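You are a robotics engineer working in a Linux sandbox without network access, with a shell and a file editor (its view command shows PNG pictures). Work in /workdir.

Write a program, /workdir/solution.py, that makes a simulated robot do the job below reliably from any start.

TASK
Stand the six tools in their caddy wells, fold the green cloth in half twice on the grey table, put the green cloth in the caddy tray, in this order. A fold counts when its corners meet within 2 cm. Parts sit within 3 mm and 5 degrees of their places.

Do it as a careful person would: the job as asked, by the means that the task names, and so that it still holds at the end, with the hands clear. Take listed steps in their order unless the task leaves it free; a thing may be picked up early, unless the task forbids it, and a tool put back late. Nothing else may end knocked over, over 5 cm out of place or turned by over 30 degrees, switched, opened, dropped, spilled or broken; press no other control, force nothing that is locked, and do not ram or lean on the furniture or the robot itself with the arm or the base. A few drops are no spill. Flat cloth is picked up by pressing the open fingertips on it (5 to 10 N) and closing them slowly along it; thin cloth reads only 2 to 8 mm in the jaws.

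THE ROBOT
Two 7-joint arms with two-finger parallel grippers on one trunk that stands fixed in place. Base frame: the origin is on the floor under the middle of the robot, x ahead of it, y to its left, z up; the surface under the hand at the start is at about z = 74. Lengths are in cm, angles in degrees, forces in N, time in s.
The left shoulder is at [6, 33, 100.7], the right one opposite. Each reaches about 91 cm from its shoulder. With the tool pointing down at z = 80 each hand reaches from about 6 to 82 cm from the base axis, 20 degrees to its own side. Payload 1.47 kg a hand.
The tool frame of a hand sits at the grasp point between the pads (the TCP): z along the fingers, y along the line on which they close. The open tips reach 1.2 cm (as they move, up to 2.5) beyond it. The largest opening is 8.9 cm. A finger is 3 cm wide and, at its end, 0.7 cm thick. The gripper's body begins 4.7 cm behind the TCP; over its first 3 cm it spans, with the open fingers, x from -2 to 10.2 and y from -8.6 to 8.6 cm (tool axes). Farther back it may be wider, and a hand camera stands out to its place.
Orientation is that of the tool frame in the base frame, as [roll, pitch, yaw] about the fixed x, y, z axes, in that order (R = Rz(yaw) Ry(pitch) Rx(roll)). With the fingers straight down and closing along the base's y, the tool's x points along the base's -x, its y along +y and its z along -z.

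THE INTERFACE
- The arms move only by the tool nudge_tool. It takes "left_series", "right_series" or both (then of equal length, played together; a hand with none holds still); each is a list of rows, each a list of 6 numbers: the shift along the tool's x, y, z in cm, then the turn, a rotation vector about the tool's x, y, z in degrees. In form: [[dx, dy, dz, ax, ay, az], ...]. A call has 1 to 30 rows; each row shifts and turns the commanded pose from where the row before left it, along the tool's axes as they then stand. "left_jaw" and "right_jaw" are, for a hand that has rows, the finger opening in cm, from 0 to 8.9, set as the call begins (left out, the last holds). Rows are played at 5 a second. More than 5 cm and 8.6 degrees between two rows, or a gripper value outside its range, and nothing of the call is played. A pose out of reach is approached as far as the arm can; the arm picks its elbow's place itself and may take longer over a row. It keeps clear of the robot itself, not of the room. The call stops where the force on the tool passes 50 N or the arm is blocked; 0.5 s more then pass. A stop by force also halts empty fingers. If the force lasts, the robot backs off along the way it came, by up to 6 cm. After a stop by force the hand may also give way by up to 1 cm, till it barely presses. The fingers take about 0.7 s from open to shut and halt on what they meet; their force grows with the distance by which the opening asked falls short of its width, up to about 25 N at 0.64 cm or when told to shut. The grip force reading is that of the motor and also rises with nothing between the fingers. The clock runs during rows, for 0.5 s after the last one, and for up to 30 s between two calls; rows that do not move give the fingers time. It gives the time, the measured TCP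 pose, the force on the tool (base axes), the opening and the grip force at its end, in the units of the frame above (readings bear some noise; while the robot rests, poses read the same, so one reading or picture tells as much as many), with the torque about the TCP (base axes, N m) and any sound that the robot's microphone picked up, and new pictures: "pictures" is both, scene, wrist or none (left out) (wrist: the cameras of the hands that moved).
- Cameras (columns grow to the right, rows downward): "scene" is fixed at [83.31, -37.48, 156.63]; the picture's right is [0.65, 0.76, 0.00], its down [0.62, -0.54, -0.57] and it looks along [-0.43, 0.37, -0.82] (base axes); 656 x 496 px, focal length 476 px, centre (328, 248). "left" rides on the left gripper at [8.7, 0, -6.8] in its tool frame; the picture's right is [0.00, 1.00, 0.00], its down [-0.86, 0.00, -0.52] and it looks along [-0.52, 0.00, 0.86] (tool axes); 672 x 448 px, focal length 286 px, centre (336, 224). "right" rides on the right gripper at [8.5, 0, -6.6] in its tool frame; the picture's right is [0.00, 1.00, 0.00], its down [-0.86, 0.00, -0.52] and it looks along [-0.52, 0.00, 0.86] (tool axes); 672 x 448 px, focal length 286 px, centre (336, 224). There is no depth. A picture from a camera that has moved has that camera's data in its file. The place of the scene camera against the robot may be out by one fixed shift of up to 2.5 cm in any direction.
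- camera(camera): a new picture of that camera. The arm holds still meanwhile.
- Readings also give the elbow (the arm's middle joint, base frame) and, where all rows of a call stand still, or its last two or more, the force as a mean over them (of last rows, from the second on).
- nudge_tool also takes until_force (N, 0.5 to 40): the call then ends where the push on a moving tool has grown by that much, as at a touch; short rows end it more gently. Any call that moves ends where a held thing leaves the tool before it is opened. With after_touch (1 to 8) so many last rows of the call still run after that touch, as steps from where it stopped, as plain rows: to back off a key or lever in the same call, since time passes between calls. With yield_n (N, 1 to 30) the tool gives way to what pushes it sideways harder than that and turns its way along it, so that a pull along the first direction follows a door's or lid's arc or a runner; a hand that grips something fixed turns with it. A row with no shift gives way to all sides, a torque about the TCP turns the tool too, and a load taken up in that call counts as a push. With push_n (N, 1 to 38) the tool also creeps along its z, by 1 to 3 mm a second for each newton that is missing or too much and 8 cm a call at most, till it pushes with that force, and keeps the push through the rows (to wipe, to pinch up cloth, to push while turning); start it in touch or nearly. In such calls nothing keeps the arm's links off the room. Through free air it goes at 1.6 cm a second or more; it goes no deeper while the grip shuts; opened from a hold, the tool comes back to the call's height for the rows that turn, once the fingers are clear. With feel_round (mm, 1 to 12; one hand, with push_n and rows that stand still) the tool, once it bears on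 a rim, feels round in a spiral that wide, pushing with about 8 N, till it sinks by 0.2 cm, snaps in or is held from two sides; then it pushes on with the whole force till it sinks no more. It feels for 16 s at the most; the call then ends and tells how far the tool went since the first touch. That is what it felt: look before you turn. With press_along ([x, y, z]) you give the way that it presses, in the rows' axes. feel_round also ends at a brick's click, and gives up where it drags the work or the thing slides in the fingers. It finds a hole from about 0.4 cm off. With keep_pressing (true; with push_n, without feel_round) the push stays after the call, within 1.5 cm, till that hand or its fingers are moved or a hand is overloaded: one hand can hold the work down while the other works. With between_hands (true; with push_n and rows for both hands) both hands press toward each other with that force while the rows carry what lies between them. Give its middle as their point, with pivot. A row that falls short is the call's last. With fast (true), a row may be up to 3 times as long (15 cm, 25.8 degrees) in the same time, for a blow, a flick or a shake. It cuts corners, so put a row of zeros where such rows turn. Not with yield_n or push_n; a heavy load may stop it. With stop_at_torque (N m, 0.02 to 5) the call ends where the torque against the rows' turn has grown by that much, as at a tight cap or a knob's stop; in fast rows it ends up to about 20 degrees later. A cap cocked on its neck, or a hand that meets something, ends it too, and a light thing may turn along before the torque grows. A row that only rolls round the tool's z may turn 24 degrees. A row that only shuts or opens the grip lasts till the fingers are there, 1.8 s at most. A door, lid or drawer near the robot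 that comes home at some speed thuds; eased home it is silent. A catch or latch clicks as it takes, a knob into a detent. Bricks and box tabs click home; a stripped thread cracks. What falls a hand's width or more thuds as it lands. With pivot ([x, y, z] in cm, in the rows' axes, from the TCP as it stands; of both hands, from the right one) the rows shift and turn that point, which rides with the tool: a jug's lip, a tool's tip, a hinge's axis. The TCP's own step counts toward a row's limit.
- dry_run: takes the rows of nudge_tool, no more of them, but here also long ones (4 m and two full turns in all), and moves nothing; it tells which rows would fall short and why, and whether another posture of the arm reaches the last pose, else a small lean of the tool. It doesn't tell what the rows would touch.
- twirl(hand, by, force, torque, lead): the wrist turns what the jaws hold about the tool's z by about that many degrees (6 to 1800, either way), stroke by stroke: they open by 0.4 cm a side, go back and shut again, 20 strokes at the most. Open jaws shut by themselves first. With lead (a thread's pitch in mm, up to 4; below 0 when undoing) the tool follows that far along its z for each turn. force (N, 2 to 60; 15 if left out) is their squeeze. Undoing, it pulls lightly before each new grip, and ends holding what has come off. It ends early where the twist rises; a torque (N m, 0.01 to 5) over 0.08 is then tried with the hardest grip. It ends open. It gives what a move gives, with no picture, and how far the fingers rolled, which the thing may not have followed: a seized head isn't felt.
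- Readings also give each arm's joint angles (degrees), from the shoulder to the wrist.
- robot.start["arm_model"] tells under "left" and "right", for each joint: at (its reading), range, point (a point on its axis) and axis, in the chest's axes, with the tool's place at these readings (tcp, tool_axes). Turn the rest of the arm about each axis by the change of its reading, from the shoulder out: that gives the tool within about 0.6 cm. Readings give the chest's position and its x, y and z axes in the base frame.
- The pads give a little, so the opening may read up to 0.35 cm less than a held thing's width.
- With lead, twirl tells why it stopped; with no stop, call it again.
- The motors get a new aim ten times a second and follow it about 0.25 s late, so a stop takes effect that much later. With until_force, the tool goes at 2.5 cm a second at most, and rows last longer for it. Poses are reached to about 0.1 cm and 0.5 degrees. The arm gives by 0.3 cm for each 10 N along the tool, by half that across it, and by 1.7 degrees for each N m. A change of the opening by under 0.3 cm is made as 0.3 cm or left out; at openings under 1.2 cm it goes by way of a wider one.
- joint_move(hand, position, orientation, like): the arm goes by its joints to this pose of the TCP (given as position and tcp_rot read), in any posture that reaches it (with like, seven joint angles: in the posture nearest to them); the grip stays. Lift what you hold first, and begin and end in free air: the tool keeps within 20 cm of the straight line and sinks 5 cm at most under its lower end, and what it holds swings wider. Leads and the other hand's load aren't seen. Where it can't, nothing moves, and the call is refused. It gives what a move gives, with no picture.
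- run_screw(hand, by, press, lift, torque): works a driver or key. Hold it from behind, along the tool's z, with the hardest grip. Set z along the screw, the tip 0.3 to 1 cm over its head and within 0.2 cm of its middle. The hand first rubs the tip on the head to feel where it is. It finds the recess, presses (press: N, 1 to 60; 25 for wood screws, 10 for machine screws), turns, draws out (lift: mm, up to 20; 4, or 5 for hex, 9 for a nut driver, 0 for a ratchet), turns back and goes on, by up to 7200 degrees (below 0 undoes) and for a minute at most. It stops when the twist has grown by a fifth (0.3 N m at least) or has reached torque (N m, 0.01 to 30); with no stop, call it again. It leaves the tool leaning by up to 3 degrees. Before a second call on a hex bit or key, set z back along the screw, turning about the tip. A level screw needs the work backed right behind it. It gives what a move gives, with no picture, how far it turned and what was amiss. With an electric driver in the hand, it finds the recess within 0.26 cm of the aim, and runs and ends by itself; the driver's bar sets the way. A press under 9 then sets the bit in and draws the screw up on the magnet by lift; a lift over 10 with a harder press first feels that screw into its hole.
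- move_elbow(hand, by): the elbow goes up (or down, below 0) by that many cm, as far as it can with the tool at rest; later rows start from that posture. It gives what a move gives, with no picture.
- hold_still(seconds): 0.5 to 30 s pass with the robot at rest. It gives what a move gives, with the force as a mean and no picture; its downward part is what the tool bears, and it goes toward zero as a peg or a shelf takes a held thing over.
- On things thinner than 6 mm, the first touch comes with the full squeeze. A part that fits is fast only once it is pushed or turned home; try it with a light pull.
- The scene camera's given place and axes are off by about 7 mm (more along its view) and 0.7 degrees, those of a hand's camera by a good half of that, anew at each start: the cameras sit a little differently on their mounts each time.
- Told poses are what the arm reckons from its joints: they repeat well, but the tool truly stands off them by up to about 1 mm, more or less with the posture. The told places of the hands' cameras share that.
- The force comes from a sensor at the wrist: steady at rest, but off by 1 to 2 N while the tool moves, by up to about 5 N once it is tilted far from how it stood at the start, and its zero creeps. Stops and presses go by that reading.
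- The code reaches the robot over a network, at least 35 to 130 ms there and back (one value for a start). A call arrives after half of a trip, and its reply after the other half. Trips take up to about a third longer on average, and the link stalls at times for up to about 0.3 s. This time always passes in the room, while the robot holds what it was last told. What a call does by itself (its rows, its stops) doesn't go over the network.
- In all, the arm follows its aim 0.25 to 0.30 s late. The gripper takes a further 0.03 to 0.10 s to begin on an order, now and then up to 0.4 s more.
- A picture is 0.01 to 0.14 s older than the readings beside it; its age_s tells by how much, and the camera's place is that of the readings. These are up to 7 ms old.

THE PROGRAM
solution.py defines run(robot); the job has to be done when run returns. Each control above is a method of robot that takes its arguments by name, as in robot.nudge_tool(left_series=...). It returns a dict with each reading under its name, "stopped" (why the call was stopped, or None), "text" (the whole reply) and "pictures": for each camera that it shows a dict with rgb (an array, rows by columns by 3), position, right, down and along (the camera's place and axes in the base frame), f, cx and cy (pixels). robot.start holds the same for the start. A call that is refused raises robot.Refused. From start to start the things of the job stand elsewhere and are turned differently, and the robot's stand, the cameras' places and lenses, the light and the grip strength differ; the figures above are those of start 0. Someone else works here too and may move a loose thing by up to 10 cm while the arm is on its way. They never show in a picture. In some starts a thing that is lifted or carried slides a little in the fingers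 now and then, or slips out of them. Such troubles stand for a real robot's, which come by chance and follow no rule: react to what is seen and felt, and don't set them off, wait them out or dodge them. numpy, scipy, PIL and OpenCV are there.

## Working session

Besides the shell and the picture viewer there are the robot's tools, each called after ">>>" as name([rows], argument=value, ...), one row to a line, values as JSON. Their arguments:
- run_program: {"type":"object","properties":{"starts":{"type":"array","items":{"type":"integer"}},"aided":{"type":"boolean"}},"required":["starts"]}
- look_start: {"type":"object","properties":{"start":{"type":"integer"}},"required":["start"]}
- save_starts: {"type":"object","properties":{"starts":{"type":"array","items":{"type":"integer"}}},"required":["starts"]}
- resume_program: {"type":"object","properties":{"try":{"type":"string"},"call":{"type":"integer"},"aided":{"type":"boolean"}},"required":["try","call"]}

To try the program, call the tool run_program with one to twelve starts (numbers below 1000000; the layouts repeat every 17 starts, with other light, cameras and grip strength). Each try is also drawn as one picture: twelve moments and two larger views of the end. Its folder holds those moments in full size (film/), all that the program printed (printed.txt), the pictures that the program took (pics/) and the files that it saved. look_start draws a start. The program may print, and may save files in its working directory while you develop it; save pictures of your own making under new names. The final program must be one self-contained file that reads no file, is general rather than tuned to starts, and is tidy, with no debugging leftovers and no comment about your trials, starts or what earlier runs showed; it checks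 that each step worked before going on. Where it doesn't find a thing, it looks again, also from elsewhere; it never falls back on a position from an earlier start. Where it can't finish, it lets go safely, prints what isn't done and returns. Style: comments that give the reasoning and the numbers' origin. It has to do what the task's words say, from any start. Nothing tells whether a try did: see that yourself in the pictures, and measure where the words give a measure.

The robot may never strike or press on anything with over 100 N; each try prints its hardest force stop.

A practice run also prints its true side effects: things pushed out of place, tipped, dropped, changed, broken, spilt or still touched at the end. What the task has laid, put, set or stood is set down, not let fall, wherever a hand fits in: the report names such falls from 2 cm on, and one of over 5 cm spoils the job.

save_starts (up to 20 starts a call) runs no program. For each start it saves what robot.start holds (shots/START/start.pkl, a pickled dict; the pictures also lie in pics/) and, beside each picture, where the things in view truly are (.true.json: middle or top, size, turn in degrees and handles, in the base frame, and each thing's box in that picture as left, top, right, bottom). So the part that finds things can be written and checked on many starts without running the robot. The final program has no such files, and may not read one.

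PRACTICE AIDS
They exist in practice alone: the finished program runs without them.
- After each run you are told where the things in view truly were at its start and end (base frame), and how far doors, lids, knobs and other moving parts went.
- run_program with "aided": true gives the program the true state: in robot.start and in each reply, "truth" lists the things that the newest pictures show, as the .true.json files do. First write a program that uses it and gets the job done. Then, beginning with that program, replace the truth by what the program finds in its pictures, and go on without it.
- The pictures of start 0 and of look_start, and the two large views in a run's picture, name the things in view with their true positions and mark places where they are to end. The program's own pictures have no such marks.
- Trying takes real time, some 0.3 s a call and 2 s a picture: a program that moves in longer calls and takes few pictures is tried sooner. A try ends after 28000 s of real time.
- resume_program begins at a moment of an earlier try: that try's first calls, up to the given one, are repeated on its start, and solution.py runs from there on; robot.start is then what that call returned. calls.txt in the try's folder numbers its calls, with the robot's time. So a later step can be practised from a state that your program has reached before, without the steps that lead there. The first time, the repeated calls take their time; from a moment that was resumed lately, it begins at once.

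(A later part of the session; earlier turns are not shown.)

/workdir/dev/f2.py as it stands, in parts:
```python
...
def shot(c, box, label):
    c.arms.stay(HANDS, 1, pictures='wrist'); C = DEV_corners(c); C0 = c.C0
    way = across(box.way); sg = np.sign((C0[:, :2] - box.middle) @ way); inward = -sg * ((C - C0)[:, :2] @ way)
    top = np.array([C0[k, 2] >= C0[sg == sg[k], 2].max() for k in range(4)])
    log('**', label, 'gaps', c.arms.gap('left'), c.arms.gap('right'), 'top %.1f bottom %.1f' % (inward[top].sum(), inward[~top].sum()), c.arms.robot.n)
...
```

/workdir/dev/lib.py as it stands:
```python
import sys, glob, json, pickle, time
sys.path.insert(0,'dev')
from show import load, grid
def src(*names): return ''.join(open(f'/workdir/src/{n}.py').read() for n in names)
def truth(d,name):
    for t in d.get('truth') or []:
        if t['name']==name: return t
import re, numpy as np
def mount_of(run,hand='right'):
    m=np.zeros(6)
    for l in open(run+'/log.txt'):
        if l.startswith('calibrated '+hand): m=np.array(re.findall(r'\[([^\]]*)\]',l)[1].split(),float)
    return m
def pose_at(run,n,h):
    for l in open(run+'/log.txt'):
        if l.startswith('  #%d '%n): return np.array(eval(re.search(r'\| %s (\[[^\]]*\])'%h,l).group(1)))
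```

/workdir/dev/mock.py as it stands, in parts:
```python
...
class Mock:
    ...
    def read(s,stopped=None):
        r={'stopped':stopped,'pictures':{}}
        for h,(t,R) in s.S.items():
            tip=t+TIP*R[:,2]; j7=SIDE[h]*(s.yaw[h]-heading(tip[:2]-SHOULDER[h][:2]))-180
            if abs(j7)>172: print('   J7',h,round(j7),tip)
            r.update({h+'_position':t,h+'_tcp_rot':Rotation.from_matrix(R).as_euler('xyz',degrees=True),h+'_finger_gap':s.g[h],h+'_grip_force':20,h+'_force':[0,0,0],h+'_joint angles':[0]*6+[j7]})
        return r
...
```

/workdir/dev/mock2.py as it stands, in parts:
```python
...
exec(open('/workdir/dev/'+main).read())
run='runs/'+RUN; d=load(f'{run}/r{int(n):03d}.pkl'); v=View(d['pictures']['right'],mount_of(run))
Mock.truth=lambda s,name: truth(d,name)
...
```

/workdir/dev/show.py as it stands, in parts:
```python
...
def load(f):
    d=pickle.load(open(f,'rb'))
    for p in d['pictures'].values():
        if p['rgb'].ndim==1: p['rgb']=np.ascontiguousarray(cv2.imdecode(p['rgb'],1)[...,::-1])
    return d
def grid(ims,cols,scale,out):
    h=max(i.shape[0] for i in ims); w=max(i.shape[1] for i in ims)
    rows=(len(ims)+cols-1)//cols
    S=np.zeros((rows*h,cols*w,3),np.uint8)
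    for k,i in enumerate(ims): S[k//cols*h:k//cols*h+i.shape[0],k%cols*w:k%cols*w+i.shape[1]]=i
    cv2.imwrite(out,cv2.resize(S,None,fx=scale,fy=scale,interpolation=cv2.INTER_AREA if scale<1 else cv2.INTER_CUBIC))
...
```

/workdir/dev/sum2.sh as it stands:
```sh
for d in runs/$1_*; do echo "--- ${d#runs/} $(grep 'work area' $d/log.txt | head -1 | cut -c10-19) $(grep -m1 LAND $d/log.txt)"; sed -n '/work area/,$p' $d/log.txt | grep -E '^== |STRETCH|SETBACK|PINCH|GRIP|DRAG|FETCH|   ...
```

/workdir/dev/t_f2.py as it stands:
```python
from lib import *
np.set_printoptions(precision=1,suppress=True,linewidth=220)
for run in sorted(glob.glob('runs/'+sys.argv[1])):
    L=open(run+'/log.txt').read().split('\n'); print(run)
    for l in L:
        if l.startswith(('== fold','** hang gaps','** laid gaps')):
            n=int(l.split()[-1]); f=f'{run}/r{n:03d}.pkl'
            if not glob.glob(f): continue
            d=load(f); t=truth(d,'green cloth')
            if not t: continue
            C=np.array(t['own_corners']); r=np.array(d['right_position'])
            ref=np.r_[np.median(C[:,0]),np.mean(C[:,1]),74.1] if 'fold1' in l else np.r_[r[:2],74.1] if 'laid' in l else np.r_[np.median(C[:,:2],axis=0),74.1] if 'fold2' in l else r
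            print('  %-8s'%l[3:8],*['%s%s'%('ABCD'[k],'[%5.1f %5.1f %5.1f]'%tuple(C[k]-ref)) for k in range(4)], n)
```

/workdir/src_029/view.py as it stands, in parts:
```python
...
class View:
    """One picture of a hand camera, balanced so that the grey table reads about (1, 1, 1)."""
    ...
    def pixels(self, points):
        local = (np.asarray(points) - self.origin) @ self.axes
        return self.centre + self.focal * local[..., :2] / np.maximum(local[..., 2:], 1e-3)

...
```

```bash
cd /workdir; python3 -c "
import sys; sys.path.insert(0,'dev'); sys.argv=['x','036_*']; exec(open('dev/t_f2.py').read())"; bash dev/sum2.sh 036 | cut -c1-420
```

```text
runs/036_start0
  fold1    A[  0.0  15.9   0.6] B[  0.1 -15.6   0.8] C[  0.0 -16.0   0.2] D[ -0.2  15.6   0.0] 92
  hang     A[  0.9  -1.2 -16.6] B[ -1.7  -2.8 -15.4] C[ -0.7  -2.1 -17.2] D[  0.5  -0.4 -17.2] 107
  laid     A[ 14.1  -1.7   1.1] B[ 13.1  -2.8   0.0] C[ 15.0  -2.0   0.3] D[ 15.2  -0.7   0.6] 109
runs/036_start1
  fold1    A[  1.4  15.2   0.0] B[ -0.2 -16.4   0.0] C[  0.2 -15.0   0.2] D[ -1.6  16.1   0.5] 93
  fold1    A[  1.4  15.2   0.0] B[ -0.2 -16.4   0.0] C[  0.2 -15.0   0.2] D[ -1.6  16.1   0.5] 102
runs/036_start10
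  fold1    A[  0.4  15.8   0.9] B[ -1.5  14.1   0.7] C[  0.0 -15.9   0.1] D[  0.0 -13.9   0.2] 130
  hang     A[  0.9   0.2 -16.5] B[  1.3   1.6 -15.9] C[ -0.8  -1.3 -17.5] D[ -0.7  -1.1 -14.8] 145
  laid     A[ 14.9  -0.2   2.8] B[ 14.8   0.7   2.3] C[ 15.1  -1.2   0.6] D[ 11.7  -0.9   0.9] 147
runs/036_start11
runs/036_start13
  fold1    A[  0.0  16.0   0.0] B[ -0.1  15.7   0.4] C[  0.0 -15.8   0.7] D[ -0.2 -15.8   0.0] 107
  hang     A[  1.4  -0.6 -17.2] B[  1.8  -1.4 -15.5] C[ -2.0   0.1 -16.9] D[ -1.2  -0.3 -17.4] 122
  laid     A[ 15.6  -0.0   0.2] B[ 14.1  -1.2   0.6] C[ 14.6   0.1   0.0] D[ 15.4   0.4   0.1] 124
  fold2    A[  0.4   0.0   0.2] B[ -1.0  -1.0   0.6] C[ -0.4   0.0   0.0] D[  0.4   0.3   0.1] 129
runs/036_start15
  fold1    A[  0.1  15.1   1.0] B[ -1.8 -16.1   0.9] C[  1.4 -15.2   0.1] D[ -0.2  16.4   0.0] 86
  hang     A[  1.4  -2.1 -14.2] B[ -2.0  -0.3 -16.3] C[ -1.0  -2.2 -16.7] D[  0.7  -1.5 -16.8] 129
  laid     A[ 13.1  -2.1   1.5] B[ 14.1  -0.4   0.0] C[ 14.6  -2.2   0.0] D[ 15.2  -1.7   0.2] 131
  fold2    A[ -1.3  -0.2   1.7] B[ -0.3   1.2   0.0] C[  0.3  -0.5   0.1] D[  0.9   0.2   0.4] 136
runs/036_start2
  fold1    A[  0.0  15.8   0.6] B[  0.0 -15.3   0.2] C[ -0.2 -16.2   0.0] D[  0.0  15.6   0.0] 86
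  hang     A[  1.4  -0.4 -16.1] B[ -0.8  -1.3 -13.3] C[ -0.8  -1.1 -16.0] D[  0.6  -0.8 -16.5] 138
  laid     A[ 14.6  -0.7   0.8] B[ 10.5  -1.5   0.8] C[ 13.8  -1.1   0.4] D[ 14.8  -1.0   0.2] 140
  fold2    A[ -0.2  -0.2   1.1] B[ -3.0  -0.3   0.8] C[  0.2   0.2   0.4] D[  1.0   0.3   0.3] 145
runs/036_start3
  fold1    A[ -2.1  16.2   0.0] B[  1.2 -15.2   0.3] C[  1.1 -16.1   0.0] D[ -1.1  15.2   0.0] 87
  hang     A[  0.4  -0.6 -14.6] B[ -0.7  -1.8 -13.9] C[ -0.1  -1.0 -15.7] D[ -0.0  -1.1 -15.2] 137
  laid     A[ 13.3  -1.7   0.2] B[ 11.6  -1.7   0.0] C[ 14.0  -0.2   0.0] D[ 13.7  -1.1   0.1] 139
runs/036_start5
runs/036_start6
  fold1    A[ -1.5  16.5   0.0] B[  0.4 -15.1   0.7] C[  0.1 -16.5   0.3] D[ -0.1  14.9   0.0] 75
  hang     A[ -0.4  -0.7 -15.1] B[ -1.1  -1.2 -14.9] C[ -1.0   0.2 -18.6] D[ -0.7  -1.0 -14.1] 101
  laid     A[ 13.6  -1.2   0.3] B[ 11.8  -1.8   0.0] C[ 16.5   0.5   0.5] D[ 12.5  -0.8   0.2] 103
runs/036_start7
  fold1    A[  0.4  15.8   0.4] B[  0.1  15.7   0.2] C[ -0.1 -15.7   0.6] D[ -1.9 -15.7   0.6] 68
  hang     A[  0.6  -1.4 -15.3] B[  0.8  -0.0 -17.1] C[ -0.8  -1.2 -17.1] D[ -1.2  -1.1 -15.4] 97
  laid     A[ 13.7  -1.9   0.5] B[ 15.3  -0.6   0.9] C[ 14.8  -1.9   0.0] D[ 12.7  -2.1   0.0] 99
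runs/036_start8
  fold1    A[ -2.4  17.1   0.0] B[  3.1 -14.3   0.2] C[  0.4 -17.0   0.1] D[ -0.5  14.2   0.2] 73
  fold1    A[ -0.1   1.9   0.0] B[  0.0  -1.2   0.0] C[ -1.8  -0.6   0.3] D[  0.1  -0.0   0.0] 134
--- 036_start0  28.5 -11 
 a259#8 |lA3.5 rC2.8 [0.1 0.3] [0.3 ] (40 tips-1)
 a511#33 |lA4.2 rD2.7 [0.2 0.2] (21 side1)
 A0.5/0.5 B0.0/0.4 C1.6/1.2 D0.4/0.1 a939#52 |lD3.8 rC4.6 [0.2 0.3] (20 side-1)
 A0.4/0.4 B0.1/0.4 C0.6/0.1 D0.7/0.4 a984#71 |[0.2 0.3] ** hang 0.2 MEET [1.1, 1.3, 30.5, 31.0, 31.1, 31.6] [[1.5, 29.9, -14.0], [1.1, -1.2, -14.4], [0.1, -1.7, -14.5], [0.2, 29.3, -14.0]] 86 
 == fold1 505 [16.0 31.7 0.2] MEET [0.7,0.7,31.2,31.5,31.6,31.9] [43.1 0.1] 92 ** plain gaps 0.8 0.4 top 5.4 bottom 4.1 103 ** up6 gaps 0.8 0.4 top 10.1 bottom 8.7 105 ** hang gaps 0.9 0.4 top 29.9 bottom 29.9 107 ** hang MEET [1.1, 1.9, 2.1, 2.2, 3.3, 3.7] [[0.9, -1.6, -14.1], [-1.7, -3.2, -12.9], [-0.7, -2.5, -14.7], [0.5, -0.8, -14.7]] ** laid gaps 0.9 0.4 top 30.4 bottom 30.3 109 ** laid MEET [1.2, 1.3, 1.6, 1.8,
--- 036_start1  25 -19.8 
 a186#8 |lA2.7L8 rC3.6 [0.1 0.6] [0.3 ] (22 tips1)
 a547#32 |lD3.5L28 rB3.2 [0.2 0.2] (36 tips-1)
 a592#53 |lD2.6 rC3.8 [0.2 0.2] (21 side1)
 A0.4/0.3 B0.2/0.2 C0.2/0.1 D0.5/0.6 a985#72 |[0.4 0.3] ** hang 0.2 MEET [1.5, 3.8, 29.9, 30.9, 31.4, 32.4] [[1.1, 29.3, -15.3], [-0.9, -2.0, -14.5], [-0.4, -0.6, -14.6], [2.3, 30.1, -11.8]] 87 
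 == fold1 512 [16.3 31.9 0.7] MEET [1.5,3.2,30.2,31.2,31.6,32.5] [-29.4 -23.3] 93 SB:the left arm doesn't get there
 == fold1 507 [16.2 31.8 0.8] MEET [1.5,3.2,30.2,31.2,31.6,32.5] [-29.4 -23.3] 102 
--- 036_start10  25 -11 
 a206#8 |lA3.4 rC5.4 [0.0 0.7] [0.3 ] (21 tips1)
 a624#33 |lB3.5 rC4.1 [0.3 0.2] (21 side-1)
 A0.9/0.5 B2.8/1.4 C0.4/0.4 D0.5/0.3 a978#52 |lA4.0 rD3.4 [0.2 0.2] (21 side1)
 A0.4/0.4 B0.9/1.0 C0.3/0.3 D3.0/1.6 a985#71 |lB3.3 rC4.2 [0.2 0.3] (21 side-1)
 A0.4/0.4 B2.9/1.6 C0.3/0.3 D1.6/0.3 a989#90 |lA3.7 rD1.5 [0.2 0.2] (21 side1)
 A0.4/0.4 B1.0/1.0 C0.3/0.2 D1.6/0.4 a983#109 |[0.4 0.2] ** hang 0.2 MEET [2.2, 2.7, 26.5, 28.6, 29.1, 31.2] [[0.4, 30.0, -14.5], [0.2, 27.4, -13.7], [-1.1, -1.2, -14.6], [-0.9, 0.9, -14.0]] 124 
 == fold1 503 [16.2 31.8 0.7] MEET [2.0,2.6,28.0,29.7,30.0,31.7] [33.1 -8.1] 130 ** hard gaps 0.2 0.4 top 3.9 bottom 4.0 141 ** up6 gaps 0.2 0.4 top 8.0 bottom 8.2 143 ** hang gaps 0.2 0.4 top 28.4 bottom 27.1 145 ** hang MEET [1.6, 2.5, 2.7, 2.7, 3.5, 3.9] [[0.9, -0.2, -14.0], [1.3, 1.2, -13.4], [-0.8, -1.7, -15.0], [-0.7, -1.5, -12.3]] ** laid gaps 0.3 0.3 top 29.0 bottom 28.1 147 ** laid MEET [1.0, 2.4, 2.6, 3.4, 
--- 036_start11  25 -11 
 a192#8 |lA3.6 rC2.7 [0.0 0.1] [0.4 0.3] (26 tips1)
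 a784#32 |lA4.5 rB3.8 [0.1 0.2] [0.8 ] (21 side-1)
 A0.1/0.3 B0.5/0.4 C1.4/0.6 D1.4/1.2 a976#58 |lD2.3 rC4.4 [0.4 0.1] [0.2 ] (21 side1)
 A0.2/0.4 B0.5/0.3 C0.3/0.1 D1.7/2.0 a994#84 |lA4.2 rB4.0 [0.2 0.2] (21 side-1)
 A0.3/0.3 B0.5/0.3 C0.2/0.1 D1.4/1.8 a993#103 |lA4.5 rB4.2 [0.1 0.2] [0.2 ] (21 side-1)
 A0.2/0.3 B0.5/0.3 C0.2/0.1 D1.8/0.1 a981#129 |
--- 036_start13  25 -16.2 
 a233#8 |SB:the cloth isn't where it was
 a223#11 |lA4.4 rC5.4 [0.0 0.5] [0.0 ] [0.6 ] (18 tips1)
 a457#42 |lB2.8 rC3.2 [0.5 0.2] (25 tips1)
 a790#60 |lA4.4 rD4.1 [0.0 0.3] [0.2 ] (21 side-1)
 A0.4/0.1 B0.2/0.0 C0.3/0.0 D0.4/0.3 a985#86 |[0.2 0.4] ** hang 0.2 MEET [1.2, 1.3, 30.5, 30.6, 30.8, 30.9] [[2.4, 29.4, -14.0], [3.3, 29.4, -13.2], [1.4, -1.4, -14.3], [0.2, -1.0, -14.6]] 101 
 == fold1 486 [16.1 31.5 1.6] MEET [0.5,0.7,31.4,31.5,31.7,31.8] [-14.6 35.4] 107 ** plain gaps 0.3 0.4 top 4.4 bottom 3.7 118 ** up6 gaps 0.3 0.4 top 8.9 bottom 8.2 120 ** hang gaps 0.3 0.4 top 33.0 bottom 32.0 122 ** hang MEET [1.0, 1.8, 2.6, 3.5, 3.7, 4.3] [[1.5, -1.0, -14.7], [1.9, -1.8, -13.1], [-1.9, -0.3, -14.4], [-1.1, -0.7, -14.9]] ** laid gaps 0.3 0.4 top 32.8 bottom 32.1 124 ** laid MEET [0.5, 0.9, 1.0, 1.
 == fold2 263 [16.5 16.4 1.1] MEET [0.3,0.8,0.9,1.3,1.8,2.0] [-11.7 31.3 ] 129 
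--- 036_start15  25 -11 
 a263#8 |lB5.0 rC3.1 [0.2 0.2] (33 tips-1)
 a562#27 |lA4.8 rB3.5 [0.6 0.2] (20 side1)
 A0.6/0.3 B0.7/0.5 C0.4/0.3 D0.4/0.4 a960#46 |lD3.3 rC4.5 [0.2 0.2] (21 side-1)
 A0.6/0.4 B0.7/0.5 C0.3/0.2 D0.3/0.3 a997#65 |[0.2 0.2] ** hang 0.2 MEET [2.0, 3.7, 30.3, 30.7, 31.3, 31.8] [[1.2, 29.1, -13.9], [-0.1, -1.6, -12.8], [-2.0, -1.0, -15.9], [-0.5, 30.2, -14.0]] 80 
 == fold1 514 [16.6 31.7 0.6] MEET [1.7,3.4,30.3,31.3,31.6,32.6] [36.9 26.2] 86 ** left gaps 0.4 4.4 top 0.7 bottom 0.2 97 ** first gaps 0.4 0.8 top 3.8 bottom 3.3 106 ** exposed gaps 0.4 4.5 top 2.3 bottom 1.8 116 ** expose gaps 0.4 0.3 top 4.6 bottom 3.9 125 ** up6 gaps 0.4 0.3 top 9.2 bottom 8.5 127 ** hang gaps 0.3 0.3 top 33.0 bottom 31.0 129 ** hang MEET [1.8, 2.2, 2.8, 3.0, 3.5, 4.4] [[1.4, -2.5, -11.8], [-2.0
 == fold2 262 [16.5 16.1 0.6] MEET [1.0,1.6,1.8,2.3,2.5,2.6] [34.7 23.0] 136 
--- 036_start2  25 -11 
 a239#8 |lA3.5 rC3.1 [0.2 0.6] (33 tips-1)
 a526#27 |lA4.8 rB3.4 [0.2 0.3] (20 side1)
 A0.6/0.6 B1.9/1.1 C0.2/0.3 D0.1/0.1 a962#46 |lD3.6 rC3.9 [0.2 0.2] (21 side-1)
 A0.7/0.5 B1.9/1.1 C0.3/0.3 D0.3/0.3 a990#65 |[0.2 0.2] ** hang 0.2 MEET [1.0, 2.2, 29.4, 29.6, 31.3, 31.6] [[0.5, 29.9, -13.9], [-0.7, 0.3, -13.6], [-1.3, -1.6, -14.5], [-0.4, 29.7, -14.2]] 80 
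 == fold1 502 [16.1 31.6 0.6] MEET [0.6,0.9,30.9,31.0,31.8,31.9] [-38.3 -7.2] 86 ** left gaps 0.4 4.5 top 0.8 bottom 0.7 97 ** first gaps 0.4 0.9 top 3.8 bottom 3.7 106 ** plain gaps 0.4 0.9 top 4.6 bottom 4.3 120 ** hard gaps 0.4 0.3 top 6.6 bottom 5.8 134 ** up6 gaps 0.4 0.3 top 10.7 bottom 9.7 136 ** hang gaps 0.4 0.3 top 30.1 bottom 31.5 138 ** hang MEET [1.0, 1.5, 2.3, 2.7, 3.5, 3.7] [[1.4, -0.9, -13.6], [-0.8, 
 == fold2 263 [17.1 16.0 0.8] MEET [0.8,0.9,1.5,2.8,3.3,4.1] [-35.1 -5.3] 145 
--- 036_start3  25 -11 
 a242#8 |lB3.0 rC3.0 [0.6 0.6] (30 tips-1)
 a553#28 |lA7.3 rB3.1 [0.2 0.2] (27 tips1)
 a630#47 |lA3.7L22 rB3.7 [0.2 0.2] (21 side1)
 A0.2/0.3 B0.4/0.3 C0.5/0.3 D0.2/0.1 a985#66 |[0.8 0.2] ** hang 0.2 MEET [1.6, 2.1, 30.0, 31.0, 31.1, 32.2] [[0.3, 30.5, -13.4], [-0.6, -0.6, -14.4], [-1.8, -1.6, -14.1], [-1.2, 29.4, -14.3]] 81 
 == fold1 506 [15.8 32.2 0.9 ] MEET [1.0,1.4,30.5,31.4,31.6,32.5] [-31.7 6.1] 87 ** exposed gaps 4.4 4.4 top 0.5 bottom 0.2 94 ** expose gaps 0.2 0.8 top 5.2 bottom 2.1 103 ** first gaps 0.2 0.9 top 6.0 bottom 2.1 117 ** wide gaps 0.2 0.4 top 10.9 bottom 3.6 133 ** up6 gaps 0.2 0.4 top 18.2 bottom 5.9 135 ** hang gaps 0.2 0.4 top 51.8 bottom 10.2 137 ** hang MEET [0.5, 0.9, 1.3, 1.6, 1.8, 2.1] [[0.4, -1.0, -12.2], [-
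--- 036_start5  25 -12.3 
 a230#8 |lD4.7 rC2.8 [0.2 0.5] (37 tips-1)
 a388#27 |lB2.4 rC3.8 [0.2 0.4] (22 side1)
 a453#46 |lB2.7L10 rC4.5 [0.4 0.4] (20 side1)
 a476#65 |lB2.5 rC5.1 [0.3 0.6] (21 side1)
 a497#84 |lB2.4L10 rC5.1 [0.3 0.4] (21 side1)
 A0.5/0.2 B3.3/0.8 C2.7/0.3 D0.1/0.2 a876#103 |
--- 036_start6  28.0 -11 
 a228#8 |lA3.4 rC2.8 [0.0 0.2] [0.2 ] (36 tips-1)
 a584#35 |lA4.5 rB3.8 [0.2 0.2] (21 side1)
 A0.6/0.6 B0.5/0.3 C0.4/0.3 D0.2/0.2 a973#54 |[0.9 0.2] ** hang 0.2 MEET [1.8, 2.2, 29.4, 30.7, 31.1, 32.3] [[-1.0, 30.6, -12.8], [-0.4, -0.4, -14.5], [-1.7, -1.7, -14.3], [-1.9, 29.0, -14.1]] 69 
 == fold1 505 [16.0 32.0 1.0] MEET [1.5,2.1,30.0,31.4,31.7,33.0] [-28.8 23.1] 75 ** left gaps 0.3 5.9 top 1.0 bottom -0.1 86 ** wide gaps 0.3 0.4 top 9.8 bottom 1.7 97 ** up6 gaps 0.3 0.4 top 16.7 bottom 3.6 99 ** hang gaps 0.3 0.4 top 50.6 bottom 13.1 101 ** hang MEET [0.9, 0.9, 1.1, 3.7, 4.0, 4.7] [[-0.4, -1.1, -12.6], [-1.1, -1.6, -12.4], [-1.0, -0.2, -16.1], [-0.7, -1.4, -11.6]] ** laid gaps 0.3 0.4 top 50.1 bott
--- 036_start7  25 -11 
 a214#8 |lA3.6 rC3.1 [0.5 0.2] (38 tips-1)
 a473#28 |lA2.7 rB1.0 [0.4 0.4] (22 side1)
 A0.7/0.7 B0.3/0.1 C0.1/0.1 D0.3/0.0 a966#47 |[0.2 1.0] ** hang 1.0 MEET [0.4, 2.6, 30.2, 30.3, 30.7, 30.8] [[-0.9, 28.7, -14.2], [-1.2, 28.8, -14.0], [-1.1, -2.0, -14.3], [1.0, -1.4, -12.9]] 62 
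 == fold1 499 [15.9 31.7 0.5 ] MEET [0.4,1.7,31.3,31.4,31.5,31.6] [-42.0 1.2] 68 ** hard gaps 0.6 0.5 top 5.8 bottom 2.0 79 ** plain gaps 0.3 0.4 top 7.9 bottom 1.7 93 ** up6 gaps 0.3 0.4 top 14.0 bottom 4.0 95 ** hang gaps 0.2 0.4 top 44.1 bottom 17.8 97 ** hang MEET [1.7, 1.8, 2.0, 2.3, 2.3, 2.8] [[0.5, -1.9, -12.9], [0.7, -0.5, -14.7], [-0.9, -1.7, -14.7], [-1.3, -1.6, -13.0]] ** laid gaps 0.3 0.4 top 42.9 bottom 
--- 036_start8  25 -11 
 a249#8 |lA3.3 rC3.1 [0.2 0.2] (26 tips1)
 a626#26 |lA3.6 rB3.0 [0.2 0.0] [1.0 ] (23 side-1)
 A0.3/0.2 B0.3/0.3 C0.4/0.0 D0.5/0.2 a974#52 |[0.8 0.4] ** hang 0.2 MEET [3.1, 3.9, 28.4, 30.8, 31.1, 33.4] [[-0.7, 31.0, -13.3], [0.3, -0.0, -15.9], [0.8, -2.4, -12.9], [0.7, 28.4, -14.3]] 67 
 == fold1 522 [16.4 33. 1.5] MEET [3.5,3.8,28.7,31.2,31.9,34.2] [-35.6 4.2] 73 ** exposed gaps 4.4 4.4 top 0.4 bottom 0.4 80 ** expose gaps 0.3 0.8 top 3.9 bottom 3.5 89 ** plain gaps 0.3 0.8 top 4.5 bottom 3.9 103 ** wide gaps 0.3 0.4 top 8.5 bottom 6.3 119 ** up6 gaps 0.3 0.4 top 13.2 bottom 11.0 121 SB:the left arm doesn't get there
 == fold1 144 [16.2 9.9 1.7] MEET [1.2,1.9,2.0,2.0,3.1,3.2] [-36.7 -5.5] 134 
```

```bash
cd /workdir; python3 dev/show.py 3 0.9 036_start13:107,118,120,122,124,129:r; grep -n "cloth \[\[" runs/036_start13/log.txt | tail -12 | cut -c1-200; python3 - <<'E'
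import sys; sys.path.insert(0,'dev')
from lib import *
d=load('runs/036_start13/r129.pkl'); print(truth(d,'green cloth'))
E
```

```text
6
80:      cloth [[63.0, -16.3, 74.5], [45.3, -17.5, 74.1], [55.4, -46.5, 74.1], [66.4, -19.9, 74.1]] 0.46 78.0
104:      cloth [[39.5, -12.6, 74.8], [58.6, -16.4, 74.3], [58.1, -47.1, 74.1], [36.0, -43.8, 74.1]] 0.78 76.5
110:      cloth [[39.5, -12.6, 74.8], [58.6, -16.4, 74.3], [58.1, -47.1, 74.1], [36.0, -43.8, 74.1]] 0.78 76.5
143:      cloth [[22.6, -16.3, 74.6], [53.9, -16.5, 74.1], [54.1, -47.6, 74.7], [23.0, -47.7, 74.1]] 0.99 75.0
150:      cloth [[22.6, -16.3, 74.6], [53.9, -16.5, 74.1], [54.1, -47.6, 74.7], [23.0, -47.7, 74.1]] 0.99 75.0
170:      cloth [[63.4, -18.5, 77.6], [64.3, -18.5, 78.4], [62.4, -49.3, 77.3], [61.2, -48.9, 77.0]] 0.11 93.1
178:      cloth [[49.5, -18.0, 74.1], [49.4, -18.3, 74.5], [49.5, -49.8, 74.8], [49.3, -49.7, 74.1]] 0.49 76.4
193:      cloth [[49.8, -19.8, 74.1], [49.8, -20.6, 74.7], [49.2, -47.7, 74.8], [49.1, -47.8, 74.1]] 0.42 76.7
197:      cloth [[49.9, -22.2, 74.1], [50.0, -22.9, 74.7], [49.3, -45.5, 74.9], [49.3, -45.7, 74.1]] 0.37 81.5
201:      cloth [[62.5, -36.3, 76.8], [62.9, -37.1, 78.4], [59.1, -35.6, 77.1], [59.9, -36.0, 76.6]] 0.08 93.1
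206:      cloth [[49.9, -35.8, 74.3], [48.4, -37.0, 74.7], [48.9, -35.7, 74.1], [49.7, -35.4, 74.2]] 0.25 76.7
214:      cloth [[49.7, -35.7, 74.3], [48.3, -36.7, 74.7], [48.9, -35.7, 74.1], [49.7, -35.4, 74.2]] 0.26 76.6
{'name': 'green cloth', 'centre': [41.2, -28.9, 74.5], 'corners': [[34.4, -21.3, 75.3], [33.2, -37.0, 74.2], [49.7, -35.7, 74.3], [47.7, -20.1, 74.1]], 'top_z': 76.6, 'own_corners': [[49.7, -35.7, 74.3], [48.3, -36.7, 74.7], [48.9, -35.7, 74.1], [49.7, -35.4, 74.2]], 'lies_open': 0.26}
```

View /workdir/viz/a.png

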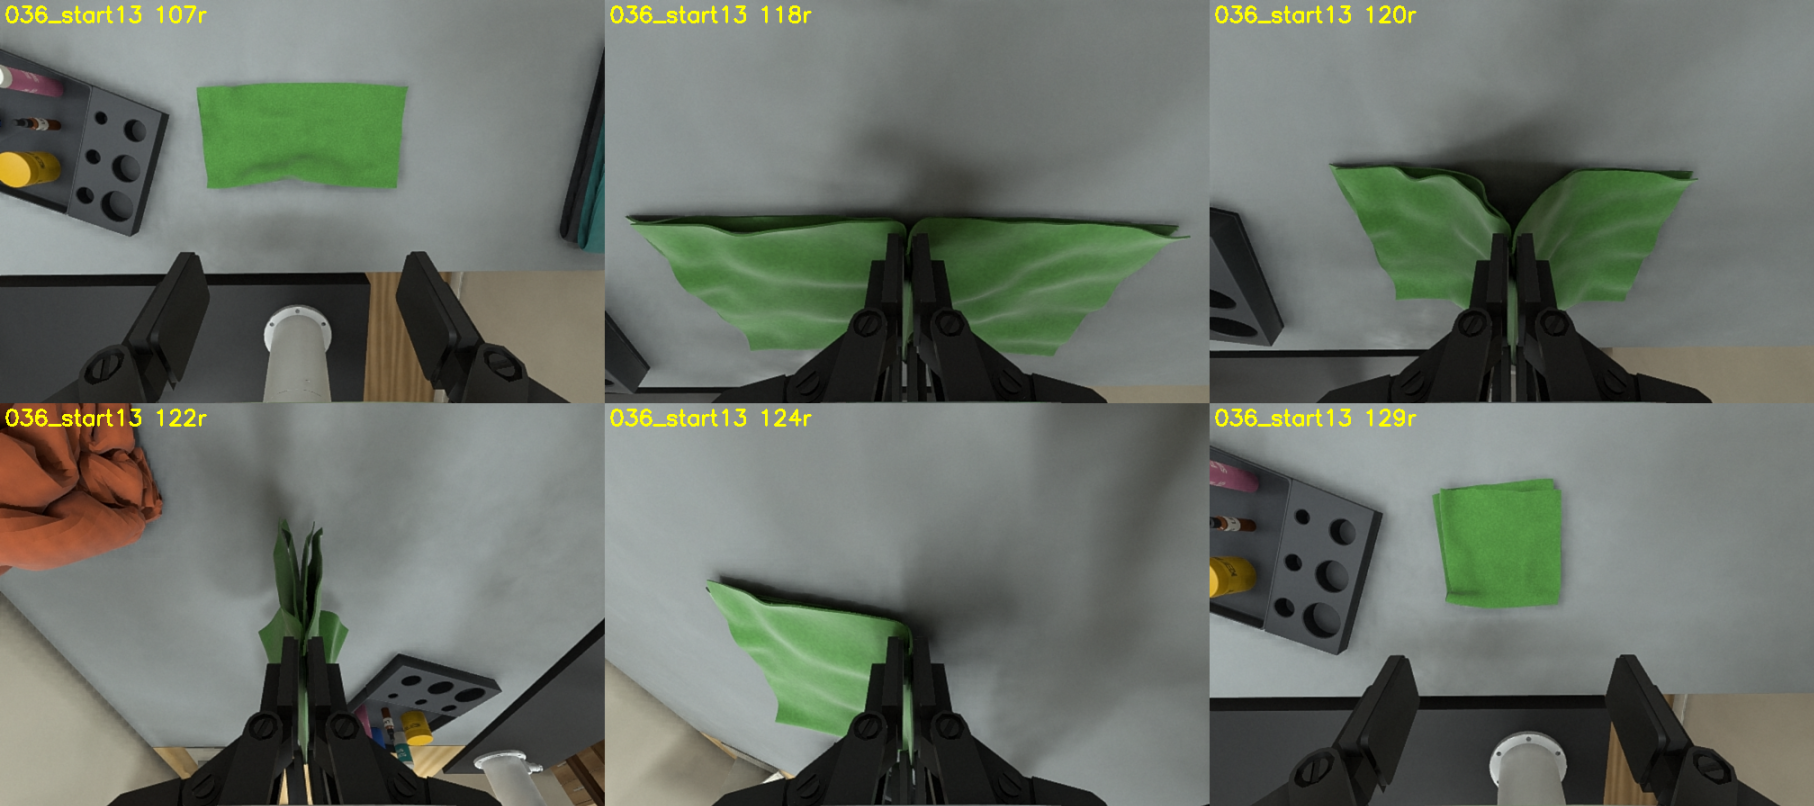

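```bash
cd /workdir; cat > dev/zc.py <<'E'
"""zc.py cols half run:calls[:cams[:corners]] : zoom on true corners"""
from lib import *
exec(src('motion','view'))
ims=[]; H=float(sys.argv[2])
for a in sys.argv[3:]:
    parts=a.split(':')+['','']
    for run in sorted(glob.glob('runs/'+parts[0])):
        for n in parts[1].split(','):
            d=load(f'{run}/r{int(n):03d}.pkl'); C=np.array(truth(d,'green cloth')['own_corners'])
            for cam,p in d['pictures'].items():
                if cam[0] not in (parts[2] or 'r'): continue
                v=View(p); done=[]
                for k in [ 'ABCD'.index(x) for x in (parts[3] or 'ABCD')]:
                    if any(np.linalg.norm(C[k]-C[j])<5 for j in done): continue
                    done.append(k); near=C[np.linalg.norm(C-C[k],axis=1)<5].mean(0)
                    px=v.pixels(near); r=H*p['f']/((near-p['position'])@np.array(p['along'])); s=150/r
                    M=np.array([[s,0,150-s*px[0]],[0,s,150-s*px[1]]])
                    im=cv2.warpAffine(np.ascontiguousarray(p['rgb'][...,::-1]),M,(300,300),flags=cv2.INTER_CUBIC)
                    im=np.clip(im*1.35,0,255).astype(np.uint8)
                    for j in range(4):
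                        q=(v.pixels(C[j])-px)*s+150
                        if abs(q-150).max()<150: cv2.circle(im,tuple(q.astype(int)),2,(0,0,255),-1); cv2.putText(im,'ABCD'[j],tuple((q+(4,-4)).astype(int)),0,0.45,(0,0,200),1)
                    cv2.putText(im,run[14:]+' #'+n+cam[0],(3,13),0,0.45,(0,255,255),1); ims.append(im)
grid(ims,int(sys.argv[1]),1,'viz/a.png'); print(len(ims))
E
python3 dev/zc.py 6 4 036_start13:107,118,120,122,124,129:r:B 036_start0:92,103,105,107,109:r:B 036_start13:107:r:C 036_start7:68,93,95,97,99:r:D
```

```text
17
```

View /workdir/viz/a.png

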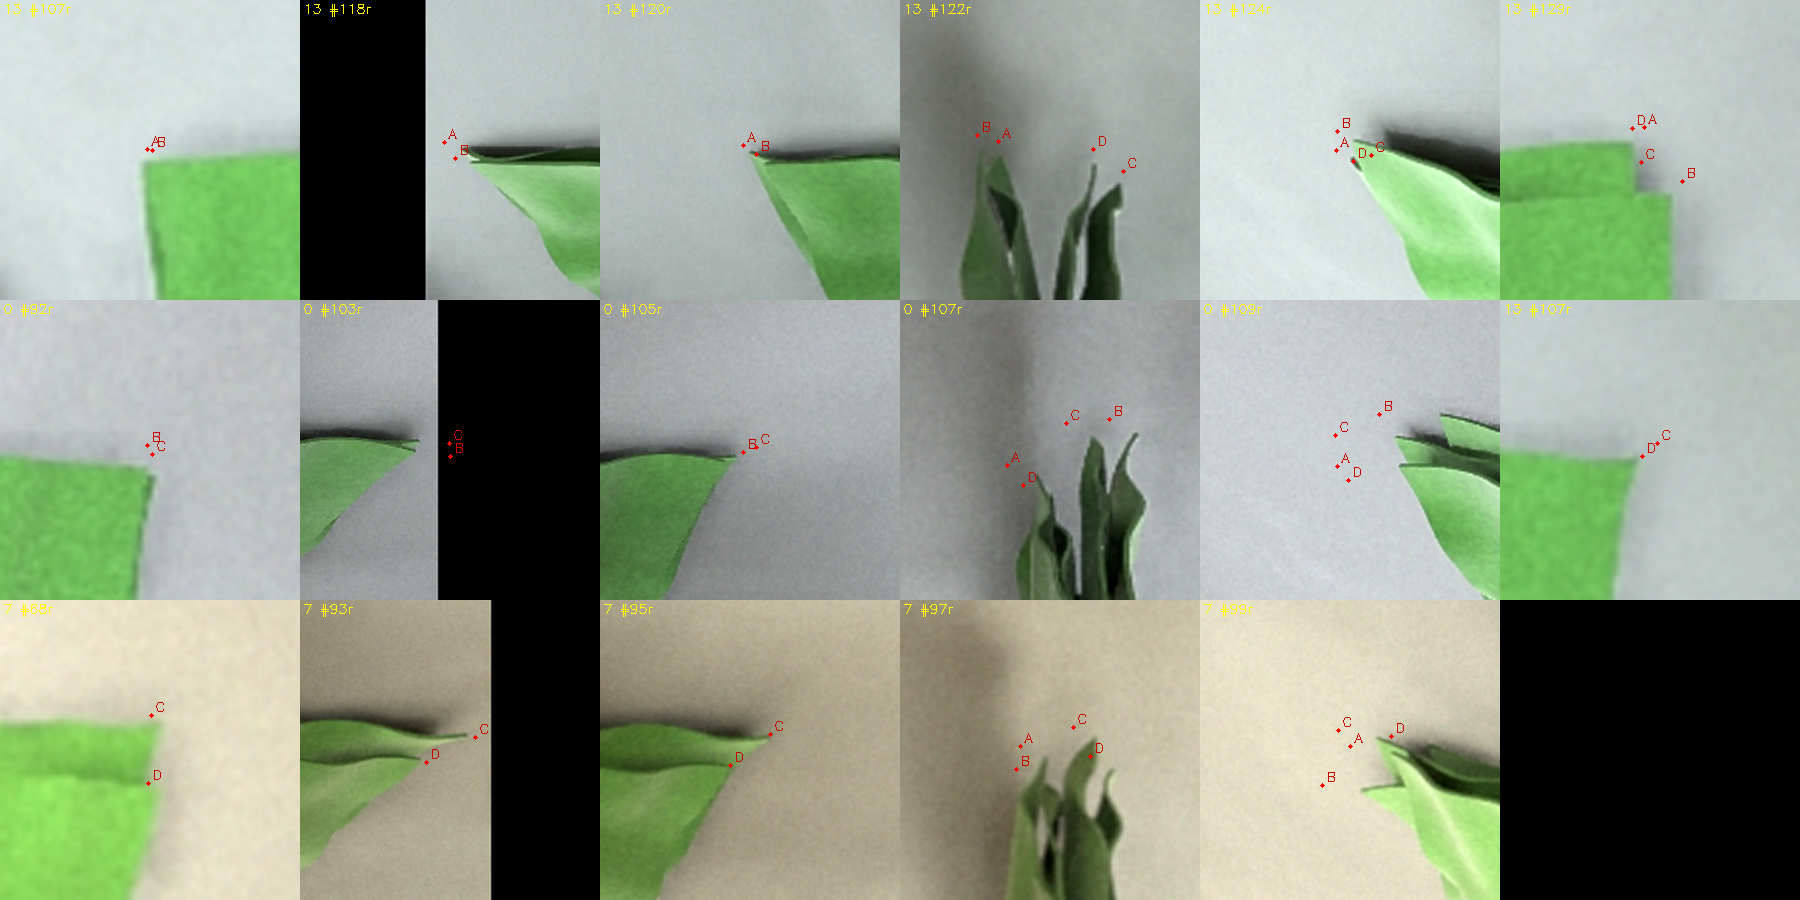

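```bash
cd /workdir; Z=1.9 HALF=12 python3 dev/top.py 3 036_start13:129 036_start15:136 036_start2:145; cp viz/a.png viz/b.png; python3 dev/show.py 3 0.9 036_start13:118,120,122,124:l 036_start0:103,107:l
```

```text
3
6
```

View /workdir/viz/b.png

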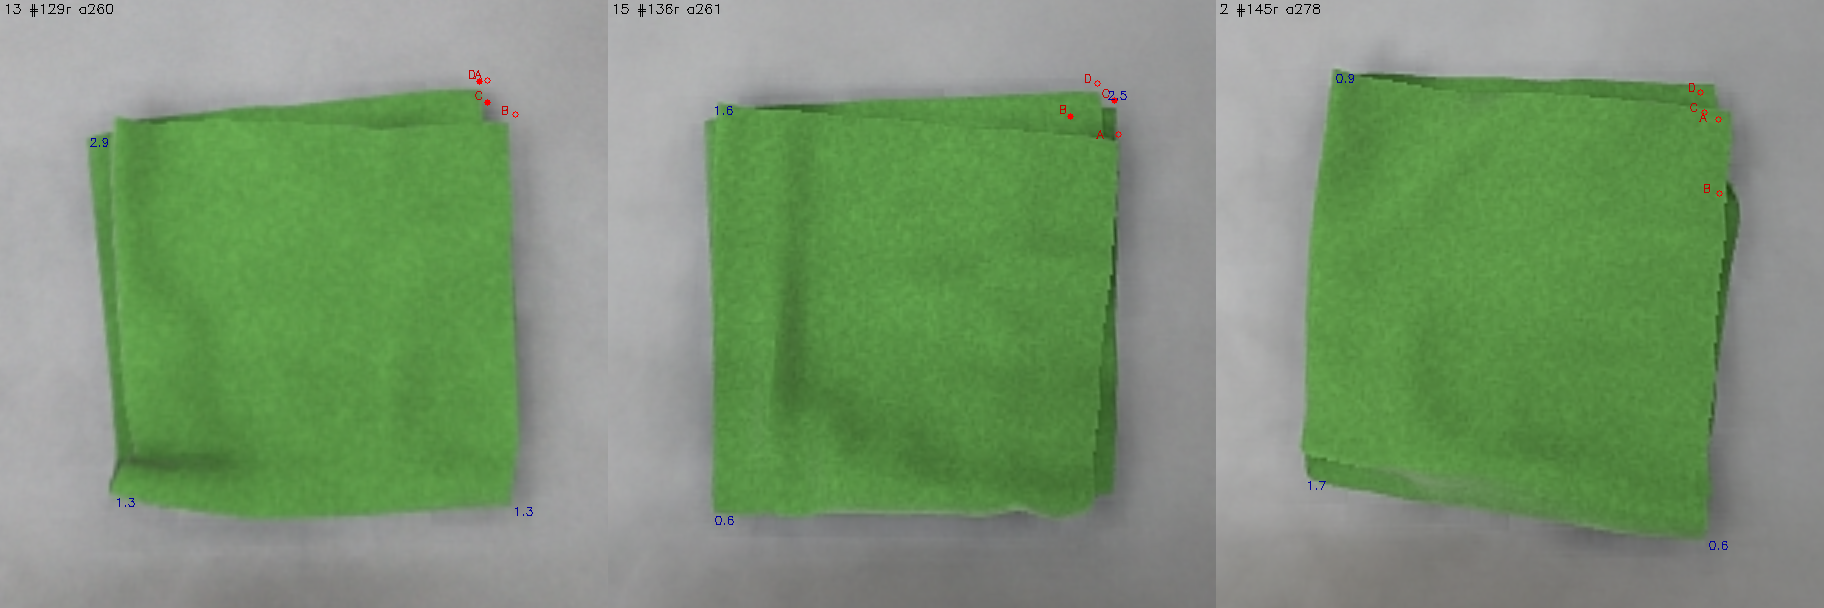

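View /workdir/viz/a.png

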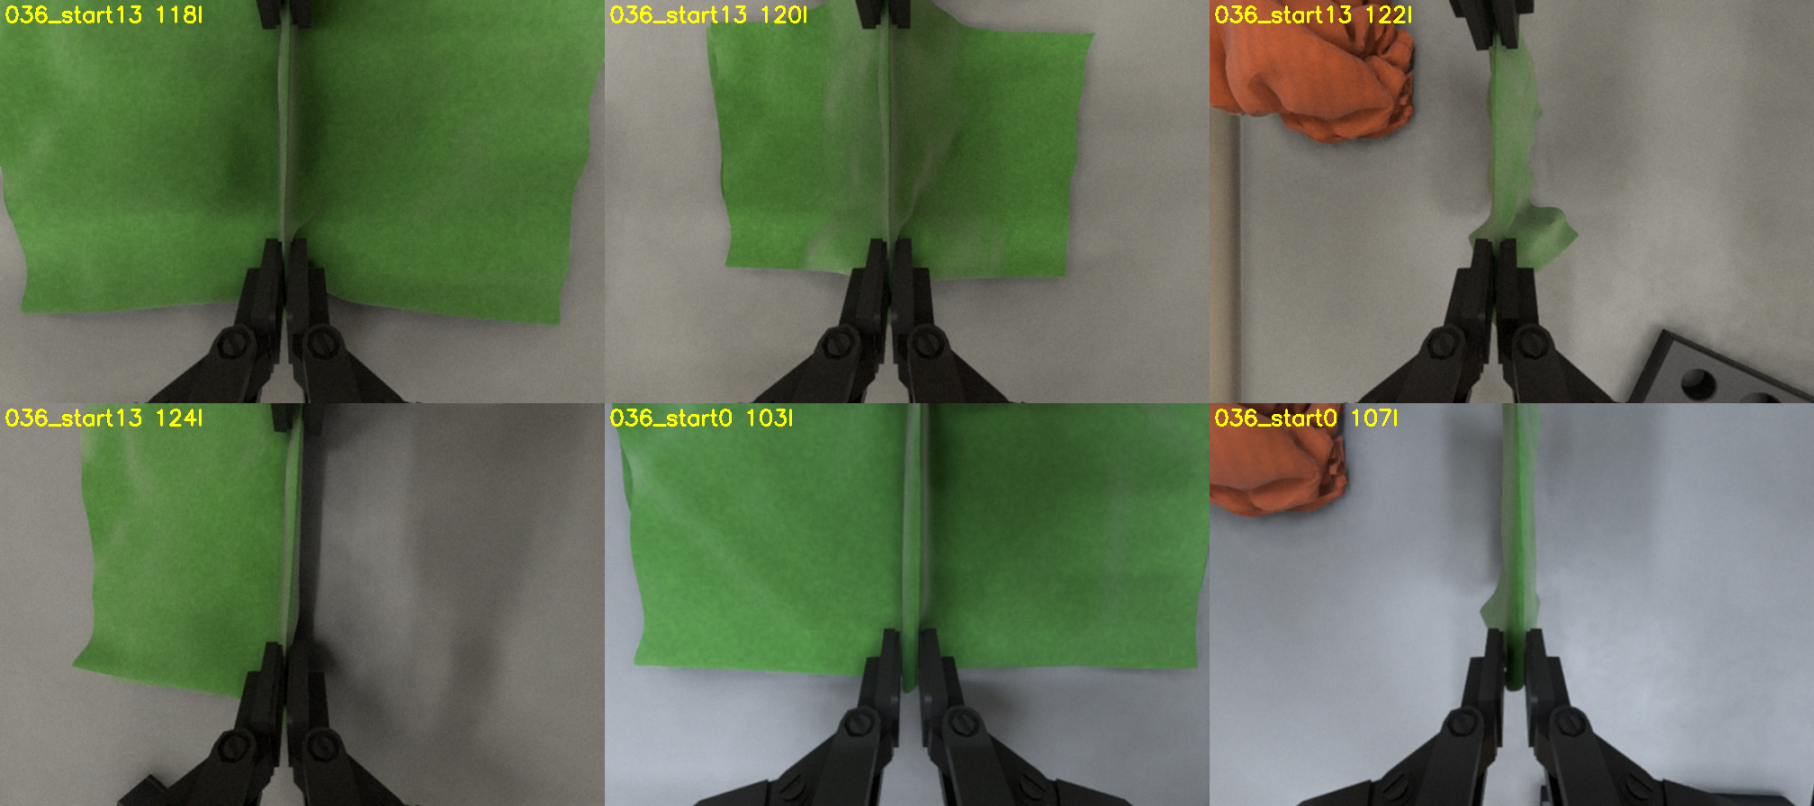

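```bash
cd /workdir; tail -12 runs/036_start0/log.txt | cut -c1-330; echo; grep -n -A9 "up6" runs/036_start8/log.txt | cut -c1-360 | head -24; grep -h "work area" runs/029_*/log.txt runs/032_*/log.txt runs/033_*/log.txt | sort | uniq -c; for s in 4 9 12 14 16; do grep -h "work area" runs/*_start$s/log.txt | tail -1; done
```

```text
      cloth [[48.3, -33.4, 75.2], [47.3, -34.5, 74.1], [49.2, -33.7, 74.4], [49.4, -32.4, 74.7]] 0.25 77.3
** laid gaps 0.95 0.44 top 30.4 bottom 30.3 109
** laid MEET [1.2, 1.3, 1.6, 1.8, 2.1, 3.0]
  #110 nudge w766 t290.1 left_jaw=1.5 right_jaw=1.5  | l [35.1, -18.85, 75.14, 89.41, 20.03, -22.29] 1 F[0.0, 0.5, -0.2] g1.48 0.1 j7 22.0 | r [35.05, -31.24, 75.1, -270.19, 20.23, 10.05] 1 F[0.2, 0.1, -0.5] g1.51 0.0 j7 10.5
  #111 nudge w770 t291.1   | l [32.63, -18.85, 75.32, 89.41, 20.03, -22.29] 2 F[0.5, 0.7, 0.0] g1.48 0.2 j7 26.5 | r [33.86, -31.27, 75.13, -270.17, 20.23, 9.95] 2 F[0.2, 0.0, -0.2] g1.51 0.1 j7 12.2
      > right hand out of reach, approached as far as the arm can: row 2 (row 2: the arm would meet the robot's body; short by 1.3 cm and 0.0 degrees)
  #112 nudge w772 t292.0   | l [32.59, -18.78, 76.69, 89.51, 20.07, -22.26] 3 F[0.3, 0.3, -0.2] g1.48 0.1 j7 23.8 | r [33.88, -31.25, 75.13, -270.19, 20.23, 10.05] 3 F[0.4, 0.1, -0.3] g1.51 0.0 j7 12.1
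      > right hand out of reach, approached as far as the arm can: row 1 (row 1: the arm would meet the robot's body; short by 1.3 cm and 0.0 degrees)
  #113 nudge w780 t295.3   | l [33.91, 13.86, 102.04, 89.8, 0.1, -0.0] 13 F[-0.2, 0.4, -0.2] g1.48 0.0 j7 -52.4
  #114 nudge w784 t296.1 right_jaw=8.9  | r [33.88, -31.25, 75.13, -270.19, 20.23, 10.05] 18 F[0.1, 0.0, -0.4] g8.87 0.1 j7 12.2
      > right hand out of reach, approached as far as the arm can: row 1 (row 1: the arm would meet the robot's body; short by 2.0 cm and 0.0 degrees)
      cloth [[48.0, -31.3, 75.2], [47.2, -32.6, 74.1], [49.0, -31.5, 74.4], [49.0, -30.1, 74.7]] 0.27 76.8

182:** up6 gaps 0.32 0.49 top 13.2 bottom 11.0 121
183-  #122 nudge w756 t256.9   | l [47.14, -24.77, 91.47, 148.86, 18.3, -11.28] 30 F[0.0, 0.0, 0.0] g0.32 27.5 j7 36.5 | r [56.86, -30.42, 91.42, -209.1, -8.21, 4.57] 30 F[-0.4, -0.2, -0.4] g0.49 4.5 j7 -143.9
184-      > right hand out of reach, approached as far as the arm can: row 14 (row 14: joint 1, 6 at its end (1 is at the shoulder); short by 0.5 cm and 2.0 degrees)
185-SETBACK the left arm doesn't get there
186-  #123 nudge w762 t258.3  stopped in row 5 (left hand): the force on the tool passed its limit at 61 N (the readings | l [44.6, -25.43, 92.17, 144.76, 8.98, -7.91] 14 F[-2.8, -1.6, 0.0] g0.32 28.0 j7 28.1 | r [55.29, -32.02, 91.76, -211.35, -6.48, 3.01] 14 F[0.9, 1.6, -3.9] g0.49 4.5 j7 -138.1
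187-  #124 nudge w770 t260.1 left_jaw=3.0 right_jaw=3.0  | l [45.09, -25.12, 92.35, 145.17, 9.26, -7.88] 1 F[0.1, 0.2, 0.4] g3.01 0.1 j7 28.1 | r [55.22, -31.95, 91.35, -211.25, -6.19, 2.71] 1 F[-0.2, -0.6, -0.2] g2.97 0.1 j7 -137.8
188-  #125 nudge w772 t260.9   | l [45.09, -25.12, 92.53, 145.17, 9.26, -7.88] 1 F[-0.9, 0.6, 0.2] g3.01 0.1 j7 28.1 | r [55.46, -32.17, 91.88, -211.28, -4.87, 2.38] 1 F[0.2, -1.0, 0.3] g2.97 0.1 j7 -137.7
189-  #126 nudge w773 t262.1   | l [45.12, -25.11, 96.58, 145.16, 9.28, -8.02] 3 F[-0.5, 0.8, 0.4] g3.01 0.0 j7 27.3 | r [55.45, -32.12, 95.89, -211.28, -4.82, 2.46] 3 F[0.4, -1.0, 0.0] g2.97 0.1 j7 -133.2
190-  #127 nudge w774 t263.7   | l [40.6, -18.42, 98.02, 145.1, -0.27, 0.31] 5 F[0.1, 0.3, -0.1] g3.01 0.1 j7 24.9
191-  #128 joint w778 t268.2 hand=left position=[42, 28, 106] orientation=[180, 0, 180] like=[22.9, -2.7, 2.1, 117.7, 0.1, 64.9, -155.0]  | l [41.95, 28.0, 103.5, -0.1, 0.1, 0.1] 0 F[-0.2, 0.4, 0.3] g3.01 0.0 j7 -164.6
     19 work area 25 -11
      1 work area 25 -12.272283438808408
      1 work area 25 -12.272951855323534
      1 work area 25 -12.33281025701648
      1 work area 25 -16.206758923901546
      1 work area 25 -19.692533299556107
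      1 work area 25 -19.832666390551037
      1 work area 25 -19.85445599010953
      1 work area 25 -21.20188412646312
      1 work area 27.0 -11
      3 work area 28.0 -11
      1 work area 28.0 -11.018219375417054
      1 work area 28.0 -15.15158541038663
      1 work area 28.0 -24.00676615202252
      2 work area 28.5 -11
work area 28.0 -24.00676615202252
work area 25 -21.20188412646312
work area 28.0 -15.15158541038663
work area 27.0 -11
work area 28.0 -11
```

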